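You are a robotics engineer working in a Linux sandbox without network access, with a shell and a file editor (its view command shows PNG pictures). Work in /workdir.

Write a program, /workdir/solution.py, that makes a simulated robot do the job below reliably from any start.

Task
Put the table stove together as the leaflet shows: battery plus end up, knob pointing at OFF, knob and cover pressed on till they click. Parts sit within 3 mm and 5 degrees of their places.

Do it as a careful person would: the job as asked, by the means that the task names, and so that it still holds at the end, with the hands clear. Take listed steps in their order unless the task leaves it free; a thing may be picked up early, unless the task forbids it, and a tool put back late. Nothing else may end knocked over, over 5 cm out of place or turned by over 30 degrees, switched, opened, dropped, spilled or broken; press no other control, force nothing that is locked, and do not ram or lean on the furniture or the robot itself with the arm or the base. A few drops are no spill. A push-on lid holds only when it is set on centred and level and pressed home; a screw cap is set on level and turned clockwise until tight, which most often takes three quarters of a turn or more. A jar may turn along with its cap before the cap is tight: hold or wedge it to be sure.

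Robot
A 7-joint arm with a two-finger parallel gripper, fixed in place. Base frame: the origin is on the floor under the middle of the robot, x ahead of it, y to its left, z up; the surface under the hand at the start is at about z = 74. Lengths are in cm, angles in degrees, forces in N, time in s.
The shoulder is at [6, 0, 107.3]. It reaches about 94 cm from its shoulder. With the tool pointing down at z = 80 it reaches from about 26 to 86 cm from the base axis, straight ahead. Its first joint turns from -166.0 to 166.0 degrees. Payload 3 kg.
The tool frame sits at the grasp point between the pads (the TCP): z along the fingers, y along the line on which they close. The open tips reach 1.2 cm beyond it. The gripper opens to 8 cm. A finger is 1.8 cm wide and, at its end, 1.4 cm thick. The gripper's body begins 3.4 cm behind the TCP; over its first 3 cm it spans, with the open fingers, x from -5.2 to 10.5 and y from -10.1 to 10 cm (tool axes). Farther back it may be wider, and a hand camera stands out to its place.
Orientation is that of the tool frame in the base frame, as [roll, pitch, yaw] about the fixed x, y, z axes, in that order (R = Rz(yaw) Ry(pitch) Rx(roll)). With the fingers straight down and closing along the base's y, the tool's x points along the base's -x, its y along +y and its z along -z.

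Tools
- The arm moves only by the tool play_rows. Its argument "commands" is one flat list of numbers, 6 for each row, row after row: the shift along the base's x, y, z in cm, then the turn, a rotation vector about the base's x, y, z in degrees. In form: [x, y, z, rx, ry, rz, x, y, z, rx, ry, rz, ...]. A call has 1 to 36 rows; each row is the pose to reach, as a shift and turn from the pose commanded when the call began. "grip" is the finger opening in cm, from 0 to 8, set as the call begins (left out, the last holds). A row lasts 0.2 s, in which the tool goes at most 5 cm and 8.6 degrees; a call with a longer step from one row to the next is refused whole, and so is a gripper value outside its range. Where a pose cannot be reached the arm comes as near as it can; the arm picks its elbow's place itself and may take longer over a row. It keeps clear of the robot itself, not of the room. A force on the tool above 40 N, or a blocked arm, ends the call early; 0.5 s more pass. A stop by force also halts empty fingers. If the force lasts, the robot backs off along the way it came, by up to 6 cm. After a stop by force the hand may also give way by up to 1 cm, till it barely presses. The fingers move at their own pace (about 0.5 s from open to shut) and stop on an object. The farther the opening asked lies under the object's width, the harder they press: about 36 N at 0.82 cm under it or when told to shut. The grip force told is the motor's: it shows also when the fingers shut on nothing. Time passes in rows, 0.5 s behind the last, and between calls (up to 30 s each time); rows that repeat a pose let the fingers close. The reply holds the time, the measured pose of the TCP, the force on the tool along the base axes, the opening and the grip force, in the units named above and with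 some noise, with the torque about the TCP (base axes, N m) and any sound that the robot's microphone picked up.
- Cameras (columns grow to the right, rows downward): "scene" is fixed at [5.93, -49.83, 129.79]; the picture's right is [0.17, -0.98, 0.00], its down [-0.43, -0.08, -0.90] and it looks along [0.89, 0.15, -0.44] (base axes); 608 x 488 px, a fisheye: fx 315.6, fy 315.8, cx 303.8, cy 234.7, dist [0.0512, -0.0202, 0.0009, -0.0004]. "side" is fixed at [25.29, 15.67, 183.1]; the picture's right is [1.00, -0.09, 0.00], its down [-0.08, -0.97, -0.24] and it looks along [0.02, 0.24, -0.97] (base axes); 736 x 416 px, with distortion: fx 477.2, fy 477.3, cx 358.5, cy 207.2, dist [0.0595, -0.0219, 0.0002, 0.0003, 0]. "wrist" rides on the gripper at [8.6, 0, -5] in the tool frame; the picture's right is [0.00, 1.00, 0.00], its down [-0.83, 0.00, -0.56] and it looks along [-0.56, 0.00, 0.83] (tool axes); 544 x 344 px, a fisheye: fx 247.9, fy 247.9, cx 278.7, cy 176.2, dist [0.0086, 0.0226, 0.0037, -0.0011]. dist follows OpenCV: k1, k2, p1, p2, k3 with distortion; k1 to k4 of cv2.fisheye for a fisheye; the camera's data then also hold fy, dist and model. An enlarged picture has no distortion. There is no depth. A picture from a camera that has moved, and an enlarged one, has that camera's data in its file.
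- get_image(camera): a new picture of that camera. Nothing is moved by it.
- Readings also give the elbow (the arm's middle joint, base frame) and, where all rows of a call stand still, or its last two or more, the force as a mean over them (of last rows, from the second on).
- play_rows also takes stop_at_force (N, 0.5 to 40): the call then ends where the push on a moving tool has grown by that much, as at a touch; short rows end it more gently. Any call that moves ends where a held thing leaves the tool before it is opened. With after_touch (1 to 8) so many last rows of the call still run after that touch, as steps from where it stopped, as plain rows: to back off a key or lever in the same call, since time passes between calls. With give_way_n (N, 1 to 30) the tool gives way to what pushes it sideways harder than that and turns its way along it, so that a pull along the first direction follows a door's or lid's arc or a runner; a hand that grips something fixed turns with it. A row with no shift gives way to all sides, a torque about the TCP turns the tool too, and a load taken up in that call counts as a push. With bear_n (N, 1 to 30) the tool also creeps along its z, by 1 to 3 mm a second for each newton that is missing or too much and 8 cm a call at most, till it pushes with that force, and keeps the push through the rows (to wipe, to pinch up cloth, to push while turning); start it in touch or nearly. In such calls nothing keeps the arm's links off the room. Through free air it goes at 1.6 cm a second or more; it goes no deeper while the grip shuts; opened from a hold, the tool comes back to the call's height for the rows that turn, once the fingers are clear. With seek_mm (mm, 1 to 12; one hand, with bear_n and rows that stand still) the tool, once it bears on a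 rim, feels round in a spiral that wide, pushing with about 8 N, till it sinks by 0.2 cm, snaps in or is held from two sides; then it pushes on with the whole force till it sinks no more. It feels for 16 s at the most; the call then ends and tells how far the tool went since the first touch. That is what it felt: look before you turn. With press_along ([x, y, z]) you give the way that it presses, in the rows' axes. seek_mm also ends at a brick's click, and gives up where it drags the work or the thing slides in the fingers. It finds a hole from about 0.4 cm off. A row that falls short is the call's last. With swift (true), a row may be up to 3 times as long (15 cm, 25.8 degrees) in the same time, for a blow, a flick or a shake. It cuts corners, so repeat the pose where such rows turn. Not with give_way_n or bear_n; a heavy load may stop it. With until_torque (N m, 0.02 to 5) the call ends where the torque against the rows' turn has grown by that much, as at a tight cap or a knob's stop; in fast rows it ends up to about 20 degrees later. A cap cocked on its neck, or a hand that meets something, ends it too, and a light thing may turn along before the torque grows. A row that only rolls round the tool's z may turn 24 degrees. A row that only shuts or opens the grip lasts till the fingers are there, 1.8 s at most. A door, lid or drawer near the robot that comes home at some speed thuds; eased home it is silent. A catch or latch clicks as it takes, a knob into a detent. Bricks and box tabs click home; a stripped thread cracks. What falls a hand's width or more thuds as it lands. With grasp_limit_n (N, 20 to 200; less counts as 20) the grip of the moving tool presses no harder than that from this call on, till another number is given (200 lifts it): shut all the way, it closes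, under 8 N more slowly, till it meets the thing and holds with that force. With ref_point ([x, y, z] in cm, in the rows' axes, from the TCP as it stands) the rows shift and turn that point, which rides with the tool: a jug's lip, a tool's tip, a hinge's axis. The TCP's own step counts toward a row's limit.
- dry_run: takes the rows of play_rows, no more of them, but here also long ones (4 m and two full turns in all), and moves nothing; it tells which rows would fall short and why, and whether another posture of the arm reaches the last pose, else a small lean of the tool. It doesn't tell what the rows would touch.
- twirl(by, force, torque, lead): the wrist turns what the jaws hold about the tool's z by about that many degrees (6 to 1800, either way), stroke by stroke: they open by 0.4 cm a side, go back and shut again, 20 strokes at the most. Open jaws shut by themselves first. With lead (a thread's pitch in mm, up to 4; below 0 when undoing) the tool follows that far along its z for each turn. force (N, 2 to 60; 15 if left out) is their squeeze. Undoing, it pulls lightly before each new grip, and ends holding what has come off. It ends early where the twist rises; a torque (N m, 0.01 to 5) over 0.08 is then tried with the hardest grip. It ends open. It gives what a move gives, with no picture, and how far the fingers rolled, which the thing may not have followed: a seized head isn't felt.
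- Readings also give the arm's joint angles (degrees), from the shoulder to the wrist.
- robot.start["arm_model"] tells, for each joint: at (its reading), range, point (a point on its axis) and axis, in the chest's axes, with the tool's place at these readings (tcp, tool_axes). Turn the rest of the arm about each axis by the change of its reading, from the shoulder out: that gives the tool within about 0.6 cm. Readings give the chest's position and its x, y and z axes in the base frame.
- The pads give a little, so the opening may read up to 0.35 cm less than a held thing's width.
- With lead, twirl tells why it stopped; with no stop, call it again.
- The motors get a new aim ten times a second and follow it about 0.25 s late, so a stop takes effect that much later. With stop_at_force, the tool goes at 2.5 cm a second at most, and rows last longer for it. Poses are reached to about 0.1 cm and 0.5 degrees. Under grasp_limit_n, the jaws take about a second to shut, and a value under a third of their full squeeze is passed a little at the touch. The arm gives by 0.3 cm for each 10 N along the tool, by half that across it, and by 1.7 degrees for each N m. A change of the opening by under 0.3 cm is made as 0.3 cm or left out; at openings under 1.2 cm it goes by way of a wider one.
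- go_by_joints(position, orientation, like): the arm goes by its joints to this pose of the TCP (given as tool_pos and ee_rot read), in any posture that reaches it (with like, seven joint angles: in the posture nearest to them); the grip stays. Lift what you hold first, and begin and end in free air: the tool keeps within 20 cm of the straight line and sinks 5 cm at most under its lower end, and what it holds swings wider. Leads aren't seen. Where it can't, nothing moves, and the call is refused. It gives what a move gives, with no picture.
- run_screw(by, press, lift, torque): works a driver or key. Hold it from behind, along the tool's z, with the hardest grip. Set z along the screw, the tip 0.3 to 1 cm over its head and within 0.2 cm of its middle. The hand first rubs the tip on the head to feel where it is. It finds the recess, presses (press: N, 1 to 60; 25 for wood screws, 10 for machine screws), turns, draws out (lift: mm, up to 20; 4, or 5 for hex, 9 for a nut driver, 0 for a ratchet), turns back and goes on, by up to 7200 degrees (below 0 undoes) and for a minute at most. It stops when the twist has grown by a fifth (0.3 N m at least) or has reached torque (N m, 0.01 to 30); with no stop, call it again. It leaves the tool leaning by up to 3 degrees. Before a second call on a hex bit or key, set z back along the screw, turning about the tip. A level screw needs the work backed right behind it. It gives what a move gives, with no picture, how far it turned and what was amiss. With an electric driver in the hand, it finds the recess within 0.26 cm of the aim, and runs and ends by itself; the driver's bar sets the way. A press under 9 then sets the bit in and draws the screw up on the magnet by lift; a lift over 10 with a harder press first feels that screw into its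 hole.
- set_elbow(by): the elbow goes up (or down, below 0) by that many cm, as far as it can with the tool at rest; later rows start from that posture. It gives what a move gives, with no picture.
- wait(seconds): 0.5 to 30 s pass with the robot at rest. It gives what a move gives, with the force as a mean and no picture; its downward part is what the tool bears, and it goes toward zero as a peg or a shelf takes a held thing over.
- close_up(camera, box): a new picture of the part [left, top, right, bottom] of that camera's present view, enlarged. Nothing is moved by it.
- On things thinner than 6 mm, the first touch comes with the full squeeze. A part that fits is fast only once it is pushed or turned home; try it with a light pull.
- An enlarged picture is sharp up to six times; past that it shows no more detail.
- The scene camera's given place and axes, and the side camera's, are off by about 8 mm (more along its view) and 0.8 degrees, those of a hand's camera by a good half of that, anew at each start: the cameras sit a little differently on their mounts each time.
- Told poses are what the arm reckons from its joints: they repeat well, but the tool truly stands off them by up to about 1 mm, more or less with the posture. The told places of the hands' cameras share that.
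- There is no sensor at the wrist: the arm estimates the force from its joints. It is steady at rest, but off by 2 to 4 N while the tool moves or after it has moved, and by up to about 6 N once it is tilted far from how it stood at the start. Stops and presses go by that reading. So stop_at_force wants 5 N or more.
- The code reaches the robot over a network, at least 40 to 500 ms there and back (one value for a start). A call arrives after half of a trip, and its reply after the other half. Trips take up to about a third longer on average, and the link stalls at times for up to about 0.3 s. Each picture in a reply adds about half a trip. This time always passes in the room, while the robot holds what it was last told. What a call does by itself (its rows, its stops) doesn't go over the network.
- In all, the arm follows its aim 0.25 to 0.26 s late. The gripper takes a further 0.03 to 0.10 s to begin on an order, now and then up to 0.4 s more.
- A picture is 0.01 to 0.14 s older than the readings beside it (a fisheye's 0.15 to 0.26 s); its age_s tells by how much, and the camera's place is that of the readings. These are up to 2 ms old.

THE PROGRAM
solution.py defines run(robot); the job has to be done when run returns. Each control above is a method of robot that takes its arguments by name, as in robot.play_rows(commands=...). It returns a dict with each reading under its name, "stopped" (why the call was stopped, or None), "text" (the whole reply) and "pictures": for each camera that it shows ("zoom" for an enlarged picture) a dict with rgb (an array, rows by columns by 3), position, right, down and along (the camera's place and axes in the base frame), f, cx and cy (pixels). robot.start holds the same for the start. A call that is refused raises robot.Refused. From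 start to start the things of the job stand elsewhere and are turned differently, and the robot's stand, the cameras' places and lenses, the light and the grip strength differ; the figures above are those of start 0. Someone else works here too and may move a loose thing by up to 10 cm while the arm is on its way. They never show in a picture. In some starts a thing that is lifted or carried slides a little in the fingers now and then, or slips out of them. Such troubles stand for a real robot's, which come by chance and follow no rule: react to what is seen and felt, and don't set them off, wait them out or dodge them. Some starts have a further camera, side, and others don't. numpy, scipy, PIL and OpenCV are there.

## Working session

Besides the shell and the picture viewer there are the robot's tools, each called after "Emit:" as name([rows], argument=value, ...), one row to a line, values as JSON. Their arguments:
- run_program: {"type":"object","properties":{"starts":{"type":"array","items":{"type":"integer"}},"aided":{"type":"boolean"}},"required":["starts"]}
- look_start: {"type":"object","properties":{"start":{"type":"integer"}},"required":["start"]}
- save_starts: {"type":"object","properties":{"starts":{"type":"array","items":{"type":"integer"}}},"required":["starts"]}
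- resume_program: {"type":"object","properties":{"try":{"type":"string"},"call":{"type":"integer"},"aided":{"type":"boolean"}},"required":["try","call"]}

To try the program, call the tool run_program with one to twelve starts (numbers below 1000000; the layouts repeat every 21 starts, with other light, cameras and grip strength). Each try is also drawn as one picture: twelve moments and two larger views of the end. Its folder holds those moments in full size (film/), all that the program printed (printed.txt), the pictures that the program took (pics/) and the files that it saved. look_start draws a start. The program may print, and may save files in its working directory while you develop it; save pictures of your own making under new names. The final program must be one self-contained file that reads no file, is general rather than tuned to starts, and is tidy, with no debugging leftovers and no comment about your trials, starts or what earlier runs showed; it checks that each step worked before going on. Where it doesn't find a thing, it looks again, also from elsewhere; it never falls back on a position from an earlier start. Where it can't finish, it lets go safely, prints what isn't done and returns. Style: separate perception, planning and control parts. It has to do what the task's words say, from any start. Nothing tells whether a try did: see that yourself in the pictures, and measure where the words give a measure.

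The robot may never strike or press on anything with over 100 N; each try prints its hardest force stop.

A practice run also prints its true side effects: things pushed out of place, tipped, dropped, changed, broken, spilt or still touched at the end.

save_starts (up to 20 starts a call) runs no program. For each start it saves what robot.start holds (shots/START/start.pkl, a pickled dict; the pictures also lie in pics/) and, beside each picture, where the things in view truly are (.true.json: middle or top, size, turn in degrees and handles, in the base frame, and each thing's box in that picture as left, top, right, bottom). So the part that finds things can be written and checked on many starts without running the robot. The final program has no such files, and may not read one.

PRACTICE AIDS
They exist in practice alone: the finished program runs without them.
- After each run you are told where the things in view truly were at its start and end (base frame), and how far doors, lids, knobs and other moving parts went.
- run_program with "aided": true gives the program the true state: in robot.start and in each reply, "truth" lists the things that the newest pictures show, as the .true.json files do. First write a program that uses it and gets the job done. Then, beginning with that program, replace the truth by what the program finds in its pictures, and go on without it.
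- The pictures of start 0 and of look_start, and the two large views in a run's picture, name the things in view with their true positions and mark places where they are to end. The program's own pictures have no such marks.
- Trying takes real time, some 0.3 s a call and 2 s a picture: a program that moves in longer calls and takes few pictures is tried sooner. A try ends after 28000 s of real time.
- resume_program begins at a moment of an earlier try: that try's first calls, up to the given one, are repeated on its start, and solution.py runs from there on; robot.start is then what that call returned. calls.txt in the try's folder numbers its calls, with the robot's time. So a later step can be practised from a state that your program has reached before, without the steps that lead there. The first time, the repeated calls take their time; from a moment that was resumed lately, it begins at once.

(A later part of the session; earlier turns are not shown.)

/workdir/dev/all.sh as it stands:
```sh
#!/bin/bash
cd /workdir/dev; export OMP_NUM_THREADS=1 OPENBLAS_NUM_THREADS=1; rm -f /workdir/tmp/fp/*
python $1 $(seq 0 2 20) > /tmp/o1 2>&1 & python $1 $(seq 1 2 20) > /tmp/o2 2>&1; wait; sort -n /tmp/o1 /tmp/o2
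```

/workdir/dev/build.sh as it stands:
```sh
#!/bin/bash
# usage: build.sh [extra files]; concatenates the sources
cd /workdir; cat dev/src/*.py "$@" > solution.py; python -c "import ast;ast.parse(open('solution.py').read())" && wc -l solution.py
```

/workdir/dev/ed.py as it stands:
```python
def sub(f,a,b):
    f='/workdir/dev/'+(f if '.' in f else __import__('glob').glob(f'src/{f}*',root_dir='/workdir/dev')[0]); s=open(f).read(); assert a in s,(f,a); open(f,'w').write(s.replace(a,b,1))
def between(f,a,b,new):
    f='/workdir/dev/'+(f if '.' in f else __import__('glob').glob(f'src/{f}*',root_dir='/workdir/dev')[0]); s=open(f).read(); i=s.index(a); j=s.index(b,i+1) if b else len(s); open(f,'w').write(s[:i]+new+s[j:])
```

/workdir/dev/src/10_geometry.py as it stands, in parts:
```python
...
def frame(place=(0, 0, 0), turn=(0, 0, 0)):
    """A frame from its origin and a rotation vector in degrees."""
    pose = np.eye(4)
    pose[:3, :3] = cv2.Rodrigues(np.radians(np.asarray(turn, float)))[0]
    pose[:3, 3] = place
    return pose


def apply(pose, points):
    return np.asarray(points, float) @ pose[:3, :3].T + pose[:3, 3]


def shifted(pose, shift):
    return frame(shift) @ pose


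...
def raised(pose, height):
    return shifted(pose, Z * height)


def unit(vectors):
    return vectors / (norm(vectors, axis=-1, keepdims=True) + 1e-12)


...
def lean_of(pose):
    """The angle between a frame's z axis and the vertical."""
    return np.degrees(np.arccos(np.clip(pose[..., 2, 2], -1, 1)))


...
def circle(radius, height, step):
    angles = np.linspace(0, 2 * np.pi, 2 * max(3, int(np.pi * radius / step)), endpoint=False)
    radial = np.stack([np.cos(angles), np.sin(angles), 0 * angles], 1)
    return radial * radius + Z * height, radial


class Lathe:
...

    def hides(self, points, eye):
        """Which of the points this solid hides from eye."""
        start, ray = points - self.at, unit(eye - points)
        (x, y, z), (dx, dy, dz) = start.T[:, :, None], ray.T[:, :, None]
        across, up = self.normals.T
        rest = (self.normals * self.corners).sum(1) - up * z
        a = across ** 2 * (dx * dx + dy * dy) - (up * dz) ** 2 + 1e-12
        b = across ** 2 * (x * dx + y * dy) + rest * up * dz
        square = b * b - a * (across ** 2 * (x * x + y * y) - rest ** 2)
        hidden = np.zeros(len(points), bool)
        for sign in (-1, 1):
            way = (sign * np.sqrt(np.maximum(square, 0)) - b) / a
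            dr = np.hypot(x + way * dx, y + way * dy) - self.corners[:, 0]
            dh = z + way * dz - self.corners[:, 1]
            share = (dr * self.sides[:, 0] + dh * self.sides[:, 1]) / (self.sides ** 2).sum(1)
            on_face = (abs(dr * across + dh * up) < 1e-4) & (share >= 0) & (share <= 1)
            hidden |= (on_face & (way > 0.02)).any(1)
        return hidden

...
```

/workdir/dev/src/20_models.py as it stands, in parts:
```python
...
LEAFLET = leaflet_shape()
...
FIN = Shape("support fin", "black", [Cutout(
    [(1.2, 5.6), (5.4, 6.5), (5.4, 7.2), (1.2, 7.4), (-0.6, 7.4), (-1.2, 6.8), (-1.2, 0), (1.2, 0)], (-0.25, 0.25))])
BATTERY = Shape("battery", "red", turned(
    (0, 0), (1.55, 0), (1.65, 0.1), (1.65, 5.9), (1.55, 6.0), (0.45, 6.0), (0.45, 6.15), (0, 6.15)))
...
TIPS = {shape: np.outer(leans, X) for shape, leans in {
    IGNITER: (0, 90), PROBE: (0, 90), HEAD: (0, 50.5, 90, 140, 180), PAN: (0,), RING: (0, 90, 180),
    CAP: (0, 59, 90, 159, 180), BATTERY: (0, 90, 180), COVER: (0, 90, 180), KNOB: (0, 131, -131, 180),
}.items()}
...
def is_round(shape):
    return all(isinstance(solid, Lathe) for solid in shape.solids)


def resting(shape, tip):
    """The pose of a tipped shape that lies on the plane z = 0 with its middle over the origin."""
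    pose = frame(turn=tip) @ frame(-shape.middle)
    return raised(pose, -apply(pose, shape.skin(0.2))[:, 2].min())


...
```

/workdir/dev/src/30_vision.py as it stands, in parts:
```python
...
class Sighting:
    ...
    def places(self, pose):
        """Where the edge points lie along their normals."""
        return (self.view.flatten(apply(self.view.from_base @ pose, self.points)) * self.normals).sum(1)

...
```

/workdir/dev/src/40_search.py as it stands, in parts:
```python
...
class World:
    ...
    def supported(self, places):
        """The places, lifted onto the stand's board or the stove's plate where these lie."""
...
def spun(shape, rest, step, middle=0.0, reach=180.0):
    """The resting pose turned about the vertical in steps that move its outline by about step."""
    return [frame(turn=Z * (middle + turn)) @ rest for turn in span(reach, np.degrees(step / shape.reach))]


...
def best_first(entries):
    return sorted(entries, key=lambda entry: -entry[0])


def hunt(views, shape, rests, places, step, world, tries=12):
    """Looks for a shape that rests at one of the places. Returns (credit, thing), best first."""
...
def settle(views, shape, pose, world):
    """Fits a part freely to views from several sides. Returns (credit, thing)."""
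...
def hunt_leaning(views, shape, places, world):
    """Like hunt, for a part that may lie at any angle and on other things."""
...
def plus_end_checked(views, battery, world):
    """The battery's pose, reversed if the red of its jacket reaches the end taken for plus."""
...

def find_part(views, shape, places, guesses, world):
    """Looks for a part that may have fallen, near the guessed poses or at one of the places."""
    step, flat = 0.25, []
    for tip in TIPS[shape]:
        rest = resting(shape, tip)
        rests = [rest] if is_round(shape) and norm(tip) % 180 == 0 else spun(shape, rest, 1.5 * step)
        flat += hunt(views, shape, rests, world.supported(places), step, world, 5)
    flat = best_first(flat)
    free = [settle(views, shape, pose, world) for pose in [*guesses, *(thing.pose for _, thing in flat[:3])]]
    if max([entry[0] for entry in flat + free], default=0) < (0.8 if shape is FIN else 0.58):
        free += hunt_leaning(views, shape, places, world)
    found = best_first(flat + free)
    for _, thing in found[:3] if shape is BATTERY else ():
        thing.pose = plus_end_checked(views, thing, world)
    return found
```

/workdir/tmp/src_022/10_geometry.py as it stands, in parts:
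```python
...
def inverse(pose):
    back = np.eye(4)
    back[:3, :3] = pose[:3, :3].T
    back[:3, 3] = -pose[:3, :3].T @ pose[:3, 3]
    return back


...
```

View /workdir/tmp/m.jpg

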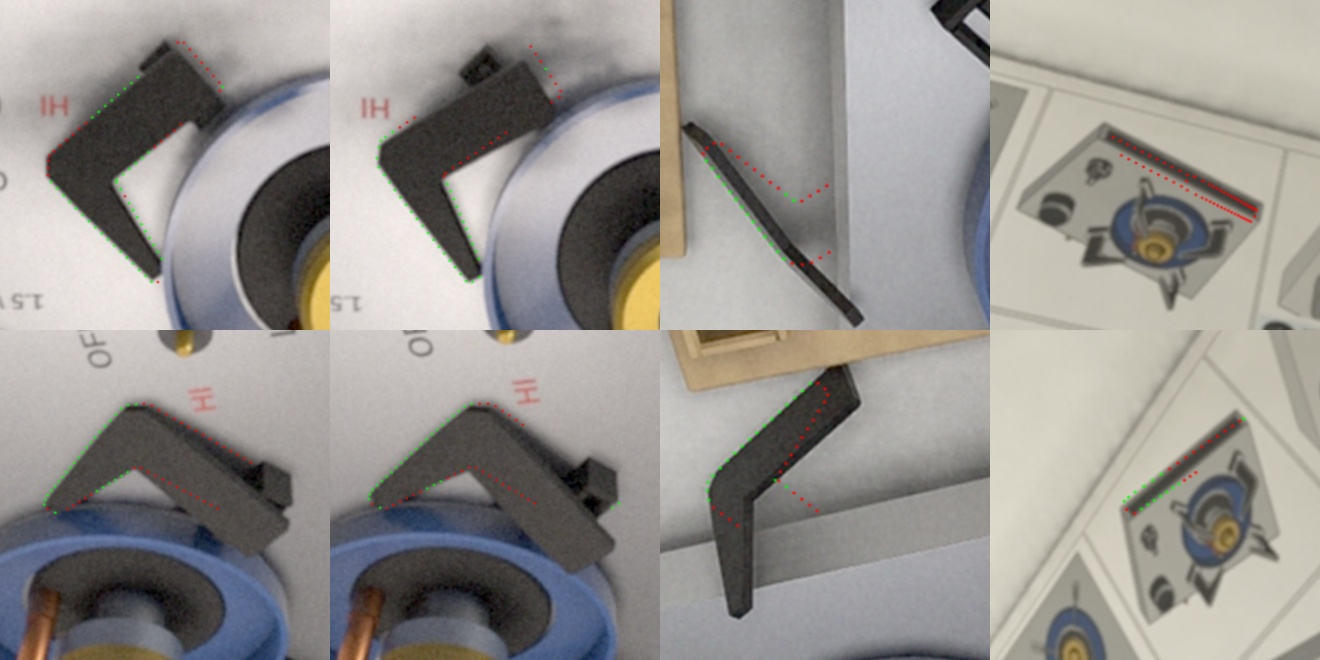

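```bash
cd /workdir/dev && cat > e4.py <<'E'
from ed import *
sub('10','''    def hides(self, points, eye):
        hidden = norm(np.cross(unit(points - eye)''','''    def contains(self, points):
        """Which points lie inside, that is, have one and the same solid over and under them."""
        inner = apply(inverse(self.pose), points)
        return np.any([solid.hides(inner, Z * 999) & solid.hides(inner, Z * -999)
                       for solid in self.shape.solids + self.shape.plain], axis=0)

    def hides(self, points, eye):
        hidden = norm(np.cross(unit(points - eye)''')
between('40','def find_part',None,'''def propped(thing):
    """The poses that a lying thing takes if one of its sides rests on something."""
    bottom = thing.skin(0.45)[:, 2].min()
    for axis in circle(1, 0, 0.78)[1]:
        pose = frame(thing.middle, axis * 17) @ shifted(thing.pose, -thing.middle)
        yield raised(pose, bottom - apply(pose, thing.shape.hull)[:, 2].min())


def pierces(part, world):
    """Whether a part that does not stand in a hole would reach into another thing."""
    skin = part.skin(0.45) + Z * 0.3
    things = world.things if lean_of(part.pose) > 25 else [t for t in world.things if t.shape is LEAFLET]
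    return any(thing.contains(skin).mean() > 0.04 for thing in things)


def find_part(views, shape, places, guesses, world):
    """Looks for a part that may have fallen, near the guessed poses or at one of the places."""
    def ranked(entries):
        return best_first((worth * (0.6 if pierces(thing, world) else 1), thing) for worth, thing in entries)

    step, flat = 0.25, []
    for tip in TIPS[shape]:
        rest = resting(shape, tip)
        rests = [rest] if is_round(shape) and norm(tip) % 180 == 0 else spun(shape, rest, 1.5 * step)
        flat = best_first(flat + hunt(views, shape, rests, world.supported(places), step, world, 5))
    guesses = [*guesses, *(thing.pose for _, thing in flat[:3]), *(propped(flat[0][1]) if flat else ())]
    found = ranked(flat + [settle(views, shape, pose, world) for pose in guesses])
    if not found or found[0][0] < (0.75 if shape is FIN else 0.58):
        found = best_first(found + ranked(hunt_leaning(views, shape, places, world)))
    for _, thing in found[:3] if shape is BATTERY else ():
        thing.pose = plus_end_checked(views, thing, world)
    return found


''')
E
python e4.py; export OMP_NUM_THREADS=1; (python t_find.py 035_start51:358,426 031_start20:367,257 031_start12:147,235,334,1018 034_start62:263,271,280 & python t_find.py 031_start2:1043,1070,78,208,261 031_start13:98,1224,1230,1299,942; wait)
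```

```text
035_start51 | 358 0.07!>0.65/0.30 45s | 426 0.59!>0.29!/0.29 36s
031_start20 | 257 0.64>0.65/0.00 3s | 367 0.46!>0.46!/0.46 66s
031_start2 | 78 0.40>0.40/0.28 13s | 208 0.34>0.34!/0.16 5s | 261 0.34>0.34/0.04 7s | 1043 0.72!>0.57/0.27 77s | 1070 0.59!>0.58/0.20 68s
031_start12 | 147 0.71>0.71/0.22 10s | 235 0.78>0.78/0.46 6s | 334 0.81>0.81/0.05 3s | 1018 0.78>0.78/0.16 10s
034_start62 | 263 0.49>0.49/0.00 4s | 271 0.42>0.42/0.03 5s | 280 0.40>0.40/0.08 9s
031_start13 | 98 0.43>0.47/0.32 13s | 942 0.62>0.62/0.32 52s | 1224 0.70>0.71/0.08 3s | 1230 0.62>0.62/0.03 3s | 1299 0.76>0.76/0.14 10s
```

```bash
cd /workdir/dev && ./all.sh t_hunt.py | cut -c1-200; echo "_RESUME = ('035_start51', 342, 1)" > x_opt.py && ./build.sh dev/x_debug.py dev/x_opt.py
```

```text
 0 sto 83/2 sta 64/22 (7s) lea 74/51 (4s) pan 90/54 (4s) rin 84/0 bat 84/30 cap 92/15 cov 95/21 kno 83/19 (9s) hea 80/14 (2s) pro 71/21 ign 45/13 (2s)  38s
 1 sto 68/3 sta 65/19 (8s) lea 53/29 (4s) pan 83/43 (4s) rin 81/15 bat 80/17 cap 84/13 cov 77/19 (2s) kno 70/12 (9s) hea 79/22 (3s) pro 71/7 ign 63/25 (2s)  38s
 2 sto 80/17 sta 65/26 (5s) lea 72/52 (4s) pan 87/47 (4s) rin 87/22 bat 85/30 cap 82/18 cov 90/21 kno 80/21 (9s) hea 80/14 (2s) pro 70/23 ign 35/19 (2s)  34s
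 3 sto 81/16 sta 66/25 (6s) lea 71/51 (5s) pan 89/37 (4s) rin 89/10 bat 84/10 cap 82/22 cov 91/21 kno 78/21 (8s) hea 83/13 (2s) pro 60/9 ign 63/14 (3s)  37s
 4 sto 73/0 sta 53/27 (6s) lea 55/42 (4s) pan 82/44 (4s) rin 74/0 bat 79/12 cap 76/16 cov 84/22 kno 76/19 (9s) hea 69/15 (2s) pro 66/17 ign 26/11 (2s)  35s
 5 sto 76/22 sta 62/19 (6s) lea 65/47 (4s) pan 86/11 (3s) rin 83/7 bat 67/6 cap 69/10 cov 76/38 (2s) kno 80/23 (9s) hea 81/18 (3s) pro 63/21 ign 40/31 (2s)  35s
 6 sto 76/16 sta 62/23 (7s) lea 68/39 (4s) pan 87/42 (4s) rin 82/4 bat 83/12 cap 77/18 cov 88/40 (2s) kno 74/29 (10s) hea 79/23 (3s) pro 71/17 ign 35/20 (3s)  39s
 7 sto 81/13 sta 59/25 (6s) lea 69/46 (4s) pan 87/34 (5s) rin 83/18 bat 68/2 cap 82/23 cov 78/36 (2s) kno 79/34 (9s) hea 75/14 (2s) pro 59/6 ign 34/13 (3s)  38s
 8 sto 82/21 sta 64/34 (5s) lea 71/43 (4s) pan 91/47 (4s) rin 87/27 bat 81/9 cap 92/24 cov 91/52 kno 79/43 (8s) hea 80/13 (2s) pro 69/22 ign 52/15 (3s)  36s
 9 sto 81/14 sta 62/14 (5s) lea 66/46 (4s) pan 84/41 (3s) rin 86/3 bat 83/13 cap 88/17 cov 89/20 kno 80/27 (9s) hea 75/17 (2s) pro 47/23 ign 38/21 (2s)  34s
10 sto 80/2 sta 61/12 (6s) lea 72/47 (4s) pan 88/14 (3s) rin 90/16 bat 81/11 cap 65/18 cov 89/31 (2s) kno 87/25 (9s) hea 78/14 (3s) pro 59/25 ign 41/26 (3s)  39s
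11 sto 74/12 sta 61/19 (7s) lea 63/46 (5s) pan 85/5 (3s) rin 87/0 bat 76/8 cap 75/9 cov 88/47 (2s) kno 78/39 (9s) hea 74/15 (3s) pro 59/6 ign 42/16 (3s)  39s
12 sto 77/0 sta 59/19 (7s) lea 65/42 (5s) pan 88/12 (5s) rin 83/12 bat 85/5 cap 80/11 cov 88/50 (2s) kno 80/46 (8s) hea 78/15 (3s) pro 65/7 ign 46/27 (3s)  39s
13 sto 72/3 sta 58/11 (7s) lea 66/42 (5s) pan 83/44 (4s) rin 89/7 bat 84/14 cap 79/15 cov 86/41 (3s) kno 74/26 (10s) hea 74/16 (3s) pro 55/20 ign 39/20 (3s)  40s
14 sto 78/18 sta 62/19 (7s) lea 66/45 (5s) pan 90/44 (4s) rin 82/21 bat 72/-2 cap 78/22 cov 85/51 kno 85/45 (9s) hea 74/22 (3s) pro 69/4 ign 57/10 (3s)  40s
15 sto 80/16 sta 64/18 (8s) lea 66/45 (5s) pan 89/50 (4s) rin 80/5 bat 73/0 cap 84/28 cov 93/51 (2s) kno 83/43 (11s) hea 77/29 (3s) pro 60/18 ign 49/28 (3s)  43s
16 sto 79/20 sta 63/18 (6s) lea 68/49 (4s) pan 90/12 (3s) rin 87/7 bat 83/8 cap 89/16 cov 77/25 kno 78/22 (7s) hea 81/16 (2s) pro 61/22 ign 40/24 (2s)  34s
17 sto 77/13 sta 58/23 (6s) lea 65/35 (4s) pan 83/32 (5s) rin 88/21 bat 79/11 cap 90/17 cov 87/30 kno 80/14 (9s) hea 74/18 (2s) pro 54/12 ign 29/26 (3s)  38s
18 sto 82/17 sta 64/24 (5s) lea 70/47 (4s) pan 88/54 (4s) rin 86/0 bat 83/18 cap 87/11 cov 90/20 kno 87/21 (7s) hea 77/15 (3s) pro 66/10 ign 59/23 (2s)  32s
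19 sto 77/16 sta 64/29 (6s) lea 66/45 (4s) pan 82/48 (3s) rin 80/0 bat 77/23 cap 71/24 cov 82/50 (2s) kno 83/40 (9s) hea 55/22 (2s) pro 68/21 ign 56/21 (3s)  34s
20 sto 81/19 sta 65/21 (6s) lea 72/55 (4s) pan 89/14 (4s) rin 87/22 bat 71/5 cap 86/17 cov 90/32 kno 79/28 (9s) hea 75/15 (3s) pro 68/6 ign 41/14 (3s)  37s
2508 solution.py
```

Emit:
resume_program(try="035_start51", call=342, aided=true)

```text
start 51: the program ran to its end; ended at 792 s after 67 calls; force stops 0; side effects: none; picture: runs/036_start51/film.png
truly, at the start (base frame, cm): table stove middle [30.0, 42.7, 77.5], turned -44.0 degrees; igniter middle [45.4, 24.0, 76.2], turned -27.0 degrees; flame probe middle [55.2, 33.2, 77.4], turned -46.0 degrees; burner head middle [21.1, 66.4, 76.3], turned 66.0 degrees; flame ring middle [2.3, 53.6, 74.7], turned 85.0 degrees; centre cap middle [51.4, 8.2, 75.2], turned -118.0 degrees; drip pan middle [14.1, 78.4, 75.0], turned 38.0 degrees; support fin middle [53.2, 35.4, 78.7], turned 47.0 degrees; support fin middle [56.9, 32.0, 78.7], turned 47.0 degrees; support fin middle [60.6, 28.6, 78.7], turned 47.0 degrees; support fin middle [64.2, 25.2, 78.7], turned 47.0 degrees; battery middle [-2.2, 64.5, 77.1], turned 88.0 degrees; battery cover middle [49.0, 15.2, 75.4], turned 39.0 degrees; stove knob middle [39.8, 18.1, 75.4], turned 151.0 degrees; leaflet middle [53.7, 66.4, 87.3], turned -50.0 degrees; parts stand middle [56.9, 28.3, 75.2], turned -43.0 degrees
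truly, at the end (base frame, cm): table stove middle [30.0, 42.7, 77.5], turned -44.0 degrees; igniter middle [27.7, 47.8, 81.6], turned 18.0 degrees; flame probe middle [30.2, 45.4, 81.8], turned -116.0 degrees; burner head middle [26.6, 44.2, 81.7], turned 37.0 degrees; flame ring middle [26.6, 44.3, 83.4], turned 62.0 degrees; centre cap middle [26.6, 44.3, 84.0], turned -102.0 degrees; drip pan middle [26.6, 44.3, 80.0], turned -18.0 degrees; support fin middle [34.1, 44.3, 82.7], turned 1.0 degrees; support fin middle [26.5, 51.7, 82.7], turned 91.0 degrees; support fin middle [60.6, 28.6, 78.7], turned 47.0 degrees; support fin middle [64.2, 25.2, 78.7], turned 47.0 degrees; battery middle [-2.2, 64.5, 77.1], turned 88.0 degrees; battery cover middle [49.0, 15.2, 75.4], turned 39.0 degrees; stove knob middle [39.8, 18.1, 75.4], turned 151.0 degrees
The stove is put together.
VERDICT ['support fin 10.63 0', 'support fin 10.64 0', 'battery 50.80 0', 'battery cover 24.72 0', 'knob 14.45 15']
real 199s cpu 79s
```

```bash
cd /workdir/dev; ./sm.sh 036
```

```text
== 036_start51: F356 0.70 57°; F362 0.77 57°; 
 VERDICT ['support fin 10.63 0', 'support fin 10.64 0', 'battery 50.80 0', 'battery cover 24.72 0', 'knob 14.45 15'];
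```

```bash
cd /workdir/dev && echo > x_opt.py && ./build.sh dev/x_debug.py dev/x_opt.py
```

```text
2508 solution.py
```

Emit:
run_program(starts=[52,53,54,55,56,57,59], aided=true)

```text
start 52: the program ran to its end; ended at 1799 s after 838 calls; force stops 0; side effects: none; picture: runs/037_start52/film.png
truly, at the start (base frame, cm): table stove middle [38.0, 38.0, 77.5], turned -45.0 degrees; igniter middle [40.1, 14.5, 76.2], turned 56.0 degrees; flame probe middle [47.4, 19.1, 76.4], turned -148.0 degrees; burner head middle [11.9, 43.7, 76.3], turned 78.0 degrees; flame ring middle [18.0, 50.9, 74.7], turned 109.0 degrees; centre cap middle [58.6, 23.7, 76.2], turned 22.0 degrees; drip pan middle [20.1, 71.1, 75.0], turned 129.0 degrees; support fin middle [61.9, 29.6, 78.7], turned 42.0 degrees; support fin middle [65.3, 25.9, 78.7], turned 42.0 degrees; support fin middle [68.6, 22.2, 78.7], turned 42.0 degrees; support fin middle [72.0, 18.5, 78.7], turned 42.0 degrees; battery middle [25.8, 58.5, 77.1], turned 117.0 degrees; battery cover middle [61.0, 7.8, 75.4], turned 46.0 degrees; stove knob middle [34.9, 16.9, 75.4], turned 102.0 degrees
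truly, at the end (base frame, cm): table stove middle [38.0, 38.0, 77.5], turned -45.0 degrees; igniter middle [35.7, 43.2, 81.6], turned 146.0 degrees; flame probe middle [38.2, 40.7, 81.8], turned 92.0 degrees; burner head middle [34.7, 39.5, 81.7], turned 3.0 degrees; flame ring middle [34.6, 39.5, 83.4], turned 19.0 degrees; centre cap middle [34.7, 39.6, 84.0], turned 81.0 degrees; drip pan middle [34.7, 39.6, 80.0], turned 84.0 degrees; support fin middle [42.1, 39.6, 82.7], turned 0.0 degrees; support fin middle [34.6, 47.1, 82.7], turned 90.0 degrees; support fin middle [27.2, 39.6, 82.7], turned 179.0 degrees; support fin middle [34.7, 32.1, 82.7], turned -90.0 degrees; battery middle [49.1, 33.3, 78.3], turned 116.0 degrees; battery cover middle [49.1, 33.3, 80.5], turned 105.0 degrees; stove knob middle [40.9, 25.1, 80.6], turned -45.0 degrees
The stove is put together.
VERDICT ok
real 1886s cpu 149s

start 53: the program ran to its end; ended at 920 s after 525 calls; force stops 0; side effects: none; picture: runs/037_start53/film.png
truly, at the start (base frame, cm): table stove middle [39.6, 46.9, 77.5], turned -44.0 degrees; igniter middle [27.0, 37.1, 76.2], turned 47.0 degrees; flame probe middle [56.7, 28.0, 77.4], turned -54.0 degrees; burner head middle [5.9, 76.2, 76.3], turned 163.0 degrees; flame ring middle [13.7, 50.4, 74.7], turned -127.0 degrees; centre cap middle [62.7, 14.6, 75.2], turned 155.0 degrees; drip pan middle [19.4, 67.4, 75.0], turned -50.0 degrees; support fin middle [59.8, 37.7, 78.7], turned 46.0 degrees; support fin middle [63.4, 34.3, 78.7], turned 46.0 degrees; support fin middle [67.0, 30.8, 78.7], turned 46.0 degrees; support fin middle [70.6, 27.4, 78.7], turned 46.0 degrees; battery middle [8.0, 55.5, 77.1], turned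 178.0 degrees; battery cover middle [55.5, 16.8, 75.4], turned -23.0 degrees; stove knob middle [43.4, 18.8, 75.4], turned 103.0 degrees
truly, at the end (base frame, cm): table stove middle [39.6, 46.9, 77.5], turned -44.0 degrees; igniter middle [37.2, 52.0, 81.6], turned 79.0 degrees; flame probe middle [39.7, 49.6, 81.8], turned 37.0 degrees; burner head middle [36.1, 48.4, 81.7], turned 104.0 degrees; flame ring middle [36.0, 48.3, 83.4], turned -51.0 degrees; centre cap middle [36.1, 48.4, 84.0], turned -159.0 degrees; drip pan middle [36.1, 48.4, 80.0], turned -107.0 degrees; support fin middle [43.6, 48.6, 82.7], turned 1.0 degrees; support fin middle [35.9, 55.9, 82.7], turned 91.0 degrees; support fin middle [28.6, 48.2, 82.7], turned -179.0 degrees; support fin middle [36.3, 40.9, 82.7], turned -89.0 degrees; battery middle [50.8, 42.4, 78.3], turned 164.0 degrees; battery cover middle [50.8, 42.5, 80.5], turned 24.0 degrees; stove knob middle [42.8, 34.1, 80.6], turned -43.0 degrees
The stove is put together.
VERDICT ok
real 1026s cpu 98s

start 54: the program ran to its end; ended at 1115 s after 621 calls; force stops 0; side effects: none; picture: runs/037_start54/film.png
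truly, at the start (base frame, cm): table stove middle [55.6, 14.1, 77.5], turned -89.0 degrees; igniter middle [76.4, -12.7, 76.2], turned 54.0 degrees; flame probe middle [59.5, -32.7, 76.4], turned 175.0 degrees; burner head middle [45.4, 58.4, 76.3], turned -29.0 degrees; flame ring middle [54.8, 57.5, 74.7], turned -73.0 degrees; centre cap middle [37.2, -7.7, 75.2], turned 142.0 degrees; drip pan middle [57.0, 42.5, 75.0], turned -111.0 degrees; support fin middle [64.1, -7.7, 78.7], turned -1.0 degrees; support fin middle [64.0, -12.7, 78.7], turned -1.0 degrees; support fin middle [63.9, -17.7, 78.7], turned -1.0 degrees; support fin middle [63.9, -22.7, 78.7], turned -1.0 degrees; battery middle [43.6, 49.2, 77.1], turned 79.0 degrees; battery cover middle [43.1, -28.9, 75.4], turned 18.0 degrees; stove knob middle [44.7, -11.5, 75.4], turned -97.0 degrees; parts stand middle [61.3, -15.2, 75.2], turned -91.0 degrees
truly, at the end (base frame, cm): table stove middle [55.6, 14.1, 77.5], turned -89.0 degrees; igniter middle [57.5, 19.4, 81.6], turned -62.0 degrees; flame probe middle [57.6, 15.9, 81.8], turned -94.0 degrees; burner head middle [54.3, 17.7, 81.7], turned -62.0 degrees; flame ring middle [54.3, 17.7, 83.4], turned -117.0 degrees; centre cap middle [54.4, 17.7, 84.0], turned 170.0 degrees; drip pan middle [54.3, 17.6, 80.0], turned 159.0 degrees; support fin middle [59.6, 12.4, 82.7], turned -44.0 degrees; support fin middle [59.5, 23.0, 82.7], turned 46.0 degrees; support fin middle [48.9, 22.8, 82.7], turned 136.0 degrees; support fin middle [49.1, 12.2, 82.7], turned -134.0 degrees; battery middle [60.3, 3.0, 78.3], turned 50.0 degrees; battery cover middle [60.4, 3.0, 80.5], turned 94.0 degrees; stove knob middle [48.8, 2.8, 80.6], turned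 -88.0 degrees
The stove is put together.
VERDICT ok
real 1211s cpu 113s

start 55: the program ran to its end; ended at 1688 s after 877 calls; force stops 0; side effects: none; picture: runs/037_start55/film.png
truly, at the start (base frame, cm): table stove middle [41.6, 48.6, 77.5], turned -45.0 degrees; igniter middle [55.0, 27.8, 76.2], turned -98.0 degrees; flame probe middle [70.4, 39.9, 77.4], turned -119.0 degrees; burner head middle [13.7, 57.1, 76.3], turned 63.0 degrees; flame ring middle [4.5, 73.0, 74.7], turned -56.0 degrees; centre cap middle [78.0, 16.1, 75.2], turned 45.0 degrees; drip pan middle [29.8, 71.9, 75.0], turned -47.0 degrees; support fin middle [61.8, 40.9, 78.7], turned 55.0 degrees; support fin middle [65.9, 38.0, 78.7], turned 55.0 degrees; support fin middle [70.0, 35.1, 78.7], turned 55.0 degrees; support fin middle [74.0, 32.2, 78.7], turned 55.0 degrees; battery middle [10.9, 67.4, 77.1], turned 120.0 degrees; battery cover middle [59.5, 16.4, 75.4], turned 17.0 degrees; stove knob middle [52.3, 24.0, 75.4], turned 125.0 degrees; parts stand middle [66.4, 34.3, 75.2], turned -35.0 degrees
truly, at the end (base frame, cm): table stove middle [41.6, 48.7, 77.5], turned -45.0 degrees; igniter middle [39.3, 53.7, 81.6], turned -68.0 degrees; flame probe middle [41.8, 51.2, 81.8], turned 167.0 degrees; burner head middle [38.2, 50.1, 81.7], turned 18.0 degrees; flame ring middle [38.2, 50.1, 83.4], turned -157.0 degrees; centre cap middle [38.2, 50.2, 84.0], turned 87.0 degrees; drip pan middle [38.2, 50.2, 80.0], turned -76.0 degrees; support fin middle [45.6, 50.2, 82.7], turned 0.0 degrees; support fin middle [38.1, 57.7, 82.7], turned 89.0 degrees; support fin middle [30.7, 50.2, 82.7], turned 180.0 degrees; support fin middle [38.2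, 42.7, 82.7], turned -91.0 degrees; battery middle [52.7, 43.9, 78.3], turned 105.0 degrees; battery cover middle [52.7, 43.9, 80.5], turned 77.0 degrees; stove knob middle [44.5, 35.7, 80.6], turned -46.0 degrees
The stove is put together.
VERDICT ok
real 1681s cpu 263s

start 56: the program ran to its end; ended at 1169 s after 618 calls; force stops 0; side effects: none; picture: runs/037_start56/film.png
truly, at the start (base frame, cm): table stove middle [43.9, 41.7, 77.5], turned -43.0 degrees; igniter middle [68.7, 13.6, 77.2], turned 72.0 degrees; flame probe middle [56.5, 11.8, 76.4], turned 96.0 degrees; burner head middle [13.3, 80.2, 76.3], turned 123.0 degrees; flame ring middle [11.1, 59.3, 74.7], turned 142.0 degrees; centre cap middle [68.4, 36.7, 75.2], turned -30.0 degrees; drip pan middle [27.7, 69.5, 75.0], turned -155.0 degrees; support fin middle [64.2, 26.9, 78.7], turned 49.0 degrees; support fin middle [68.0, 23.6, 78.7], turned 49.0 degrees; support fin middle [71.8, 20.4, 78.7], turned 49.0 degrees; support fin middle [75.6, 17.1, 78.7], turned 49.0 degrees; battery middle [18.7, 46.8, 77.1], turned -14.0 degrees; battery cover middle [62.6, 6.8, 75.4], turned -77.0 degrees; stove knob middle [48.9, 13.8, 75.4], turned -144.0 degrees; parts stand middle [68.1, 20.0, 75.2], turned -41.0 degrees
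truly, at the end (base frame, cm): table stove middle [43.9, 41.7, 77.5], turned -43.0 degrees; igniter middle [41.4, 46.7, 81.6], turned 89.0 degrees; flame probe middle [44.0, 44.3, 81.8], turned 68.0 degrees; burner head middle [40.4, 43.1, 81.7], turned 94.0 degrees; flame ring middle [40.4, 43.0, 83.4], turned 114.0 degrees; centre cap middle [40.5, 43.1, 84.0], turned 17.0 degrees; drip pan middle [40.5, 43.1, 80.0], turned 146.0 degrees; support fin middle [48.0, 43.4, 82.7], turned 2.0 degrees; support fin middle [40.2, 50.6, 82.7], turned 93.0 degrees; support fin middle [33.0, 42.9, 82.7], turned -177.0 degrees; support fin middle [40.7, 35.6, 82.7], turned -88.0 degrees; battery middle [55.1, 37.3, 78.3], turned -32.0 degrees; battery cover middle [55.2, 37.3, 80.5], turned -79.0 degrees; stove knob middle [47.2, 28.8, 80.6], turned -44.0 degrees
The stove is put together.
VERDICT ok
real 1224s cpu 126s

start 57: the program ran to its end; ended at 1069 s after 568 calls; force stops 1, the hardest at 40 N; side effects: none; picture: runs/037_start57/film.png
truly, at the start (base frame, cm): table stove middle [38.3, 38.3, 77.5], turned -45.0 degrees; igniter middle [57.1, 3.9, 76.2], turned -34.0 degrees; flame probe middle [58.4, 8.4, 76.4], turned 32.0 degrees; burner head middle [16.3, 74.3, 76.3], turned 164.0 degrees; flame ring middle [4.0, 59.9, 74.7], turned -106.0 degrees; centre cap middle [71.0, 9.0, 75.2], turned 55.0 degrees; drip pan middle [23.8, 59.4, 75.0], turned -51.0 degrees; support fin middle [59.3, 29.6, 78.7], turned 40.0 degrees; support fin middle [62.5, 25.7, 78.7], turned 40.0 degrees; support fin middle [65.7, 21.9, 78.7], turned 40.0 degrees; support fin middle [68.9, 18.0, 78.7], turned 40.0 degrees; battery middle [13.1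, 42.8, 77.1], turned 149.0 degrees; battery cover middle [49.6, 12.0, 75.4], turned -132.0 degrees; stove knob middle [42.2, 14.7, 75.4], turned -14.0 degrees; parts stand middle [62.0, 22.1, 75.2], turned -50.0 degrees; leaflet middle [67.4, 51.0, 87.3], turned -55.0 degrees
truly, at the end (base frame, cm): table stove middle [38.3, 38.3, 77.5], turned -45.0 degrees; igniter middle [36.0, 43.4, 81.6], turned 10.0 degrees; flame probe middle [38.4, 40.9, 81.8], turned 2.0 degrees; burner head middle [34.9, 39.9, 81.7], turned 104.0 degrees; flame ring middle [34.9, 39.9, 83.4], turned -136.0 degrees; centre cap middle [34.9, 39.9, 84.0], turned 58.0 degrees; drip pan middle [34.9, 39.9, 80.0], turned -109.0 degrees; support fin middle [42.3, 39.8, 82.7], turned 0.0 degrees; support fin middle [34.9, 47.4, 82.7], turned 89.0 degrees; support fin middle [27.4, 39.9, 82.7], turned 179.0 degrees; support fin middle [34.8, 32.4, 82.7], turned -90.0 degrees; battery middle [49.3, 33.4, 78.3], turned 134.0 degrees; battery cover middle [49.3, 33.5, 80.5], turned -42.0 degrees; stove knob middle [41.1, 25.3, 80.6], turned -45.0 degrees
The stove is put together.
VERDICT ok
real 1165s cpu 106s

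start 59: the program ran to its end; ended at 690 s after 239 calls; force stops 0; side effects: none; picture: runs/037_start59/film.png
truly, at the start (base frame, cm): table stove middle [38.0, 38.0, 77.5], turned -45.0 degrees; igniter middle [56.7, 10.5, 76.2], turned 59.0 degrees; flame probe middle [68.6, 29.1, 76.4], turned 85.0 degrees; burner head middle [9.7, 47.5, 76.3], turned 108.0 degrees; flame ring middle [1.8, 69.2, 74.7], turned -33.0 degrees; centre cap middle [48.4, 17.1, 75.2], turned -137.0 degrees; drip pan middle [22.5, 57.1, 75.0], turned 137.0 degrees; support fin middle [58.1, 27.7, 78.7], turned 45.0 degrees; support fin middle [61.7, 24.2, 78.7], turned 45.0 degrees; support fin middle [65.2, 20.6, 78.7], turned 45.0 degrees; support fin middle [68.7, 17.1, 78.7], turned 45.0 degrees; battery middle [35.4, 66.7, 77.1], turned 42.0 degrees; battery cover middle [57.1, 1.5, 75.4], turned -85.0 degrees; stove knob middle [41.8, 15.1, 75.4], turned -142.0 degrees
truly, at the end (base frame, cm): table stove middle [38.0, 38.0, 77.5], turned -45.0 degrees; igniter middle [56.7, 10.5, 76.2], turned 59.0 degrees; flame probe middle [68.6, 29.1, 76.4], turned 85.0 degrees; burner head middle [9.7, 47.5, 76.3], turned 108.0 degrees; flame ring middle [1.8, 69.2, 74.7], turned -33.0 degrees; centre cap middle [48.4, 17.1, 75.2], turned -137.0 degrees; drip pan middle [22.5, 57.1, 75.0], turned 137.0 degrees; support fin middle [58.1, 27.7, 78.7], turned 45.0 degrees; support fin middle [61.7, 24.2, 78.7], turned 45.0 degrees; support fin middle [65.2, 20.6, 78.7], turned 45.0 degrees; support fin middle [68.7, 17.1, 78.7], turned 45.0 degrees; battery middle [35.4, 66.7, 77.1], turned 42.0 degrees; battery cover middle [57.1, 1.5, 75.4], turned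 -85.0 degrees; stove knob middle [41.8, 15.1, 75.4], turned -142.0 degrees
Not finished: the igniter is nowhere to be seen. Not fitted: igniter, flame probe, burner head, drip pan, flame ring, centre cap, support fin, support fin, support fin, support fin, battery, battery cover, knob.
VERDICT ['igniter 39.19 0', 'flame probe 32.97 0', 'burner head 26.69 0', 'drip pan 21.89 0', 'flame ring 45.07 0', 'centre cap 27.77 0', 'support fin 20.29 45', 'support fin 30.71 45', 'support fin 33.45 45', 'support fin 24.23 45', 'battery 36.18 0', 'battery cover 33.11 0', 'knob 11.25 7']
real 713s cpu 236s
```

```bash
cd /workdir/dev; ./sm.sh 037
```

```text
== 037_start52: F46 0.29 1°; F56 0.63 0°; 168 drip pan gone; F179 0.86 0°; F187 0.80 0°; G185 pan w0.3 p10; G225 ring w5.8 p-10; 481 fin no seat; *; G544 fin w6.6 p-10; *; *; *; G651 fin w6.6 p10; G707 battery w3.3 p0; 
 VERDICT ok;
== 037_start53: 
 VERDICT ok;
== 037_start54: 503 battery cover gone; F515 0.75 0°; F522 0.79 0°; G520 cover w5.0 p0; G569 knob w4.0 p-20; 
 VERDICT ok;
== 037_start55: F-; F53 0.17 0° !(39.5,0°); F-; F75 0.13 78° !(42.3,0°); F-; F91 0.29 0°; F100 0.65 0°; 337 arm stuck (force on th; 339 arm stuck (it fell short); F354 0.93 90°; F361 0.91 90°; G359 fin w2.4 p10; F394 0.96 90°; F401 0.94 90°; G399 fin w2.4 p25; G443 fin w6.6 p-3; G494 fin w6.6 p-0; 503 arm stuck (force on t; G508 fin w6.6 p-0; 524 arm stuck (held thing ; G532 fin w6.6 p-0; 554 fin shifted; G591 fin w6.6 p-0; G635 fin w6.6 p-0; 649 fin SLIP; F665 0.66 9°; F672 0.75 9°; G670 fin w6.6 p1; G715 battery w3.3 p-0; 800 knob SLIP; F809 0.79 0°; F817 0.83 0°; G815 knob w4.0 p-0; 
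 VERDICT ok;
== 037_start56: 126 arm stuck (held thing ; G155 pan w0.3 p10; 173 drip pan SLIP; F182 0.84 0°; F189 0.81 0°; G187 pan w0.3 p10; G225 ring w5.8 p-0; 495 battery cover SLIP; F504 0.67 15°; F511 0.61 15°; G509 cover w5.0 p-15; G554 knob w4.0 p-0; 
 VERDICT ok;
== 037_start57: 
 VERDICT ok;
== 037_start59: F40 0.19 0° !(32.3,0°); F46 0.10 100° !(54.7,0°); F52 0.13 90° !(49.3,0°); F59 0.33 0° !(22.2,0°); F65 0.15 1° !(22.2,0°); F74 0.13 92° !(34.1,0°); F82 0.35 12° !(22.1,0°); F91 0.15 2° !(22.3,0°); F98 0.16 90° !(26.6,0°); F106 0.15 90° !(59.0,0°); F113 0.07 77° !(37.5,0°); F123 0.28 6°; F129 0.38 1°; F137 0.12 6°; F145 0.13 91° !(60.2,0°); F154 0.38 0°; F160 0.38 1°; F167 0.13 1°; F176 0.15 51° !(33.6,0°); F183 0.07 90° !(32.7,0°); F190 0.12 80° !(97.9,0°); F202 0.12 111° !(50.2,0°); F211 0.14 73° !(62.6,0°); F217 0.16 82° !(59.7,0°); F227 0.09 89° !(98.4,0°); F234 0.07 170° !(83.1,0°); 
 Not finished: the igniter is nowhere to be seen. Not fitted: igniter, flame probe, burner head, drip pan, flame ring, centre cap, support fin, support; 
 VERDICT ['igniter 39.19 0', 'flame probe 32.97 0', 'burner head 26.69 0', 'drip pan 21.89 0', 'flame ring 45.07 0', 'centre cap 27.77 0', 'support fin;
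```

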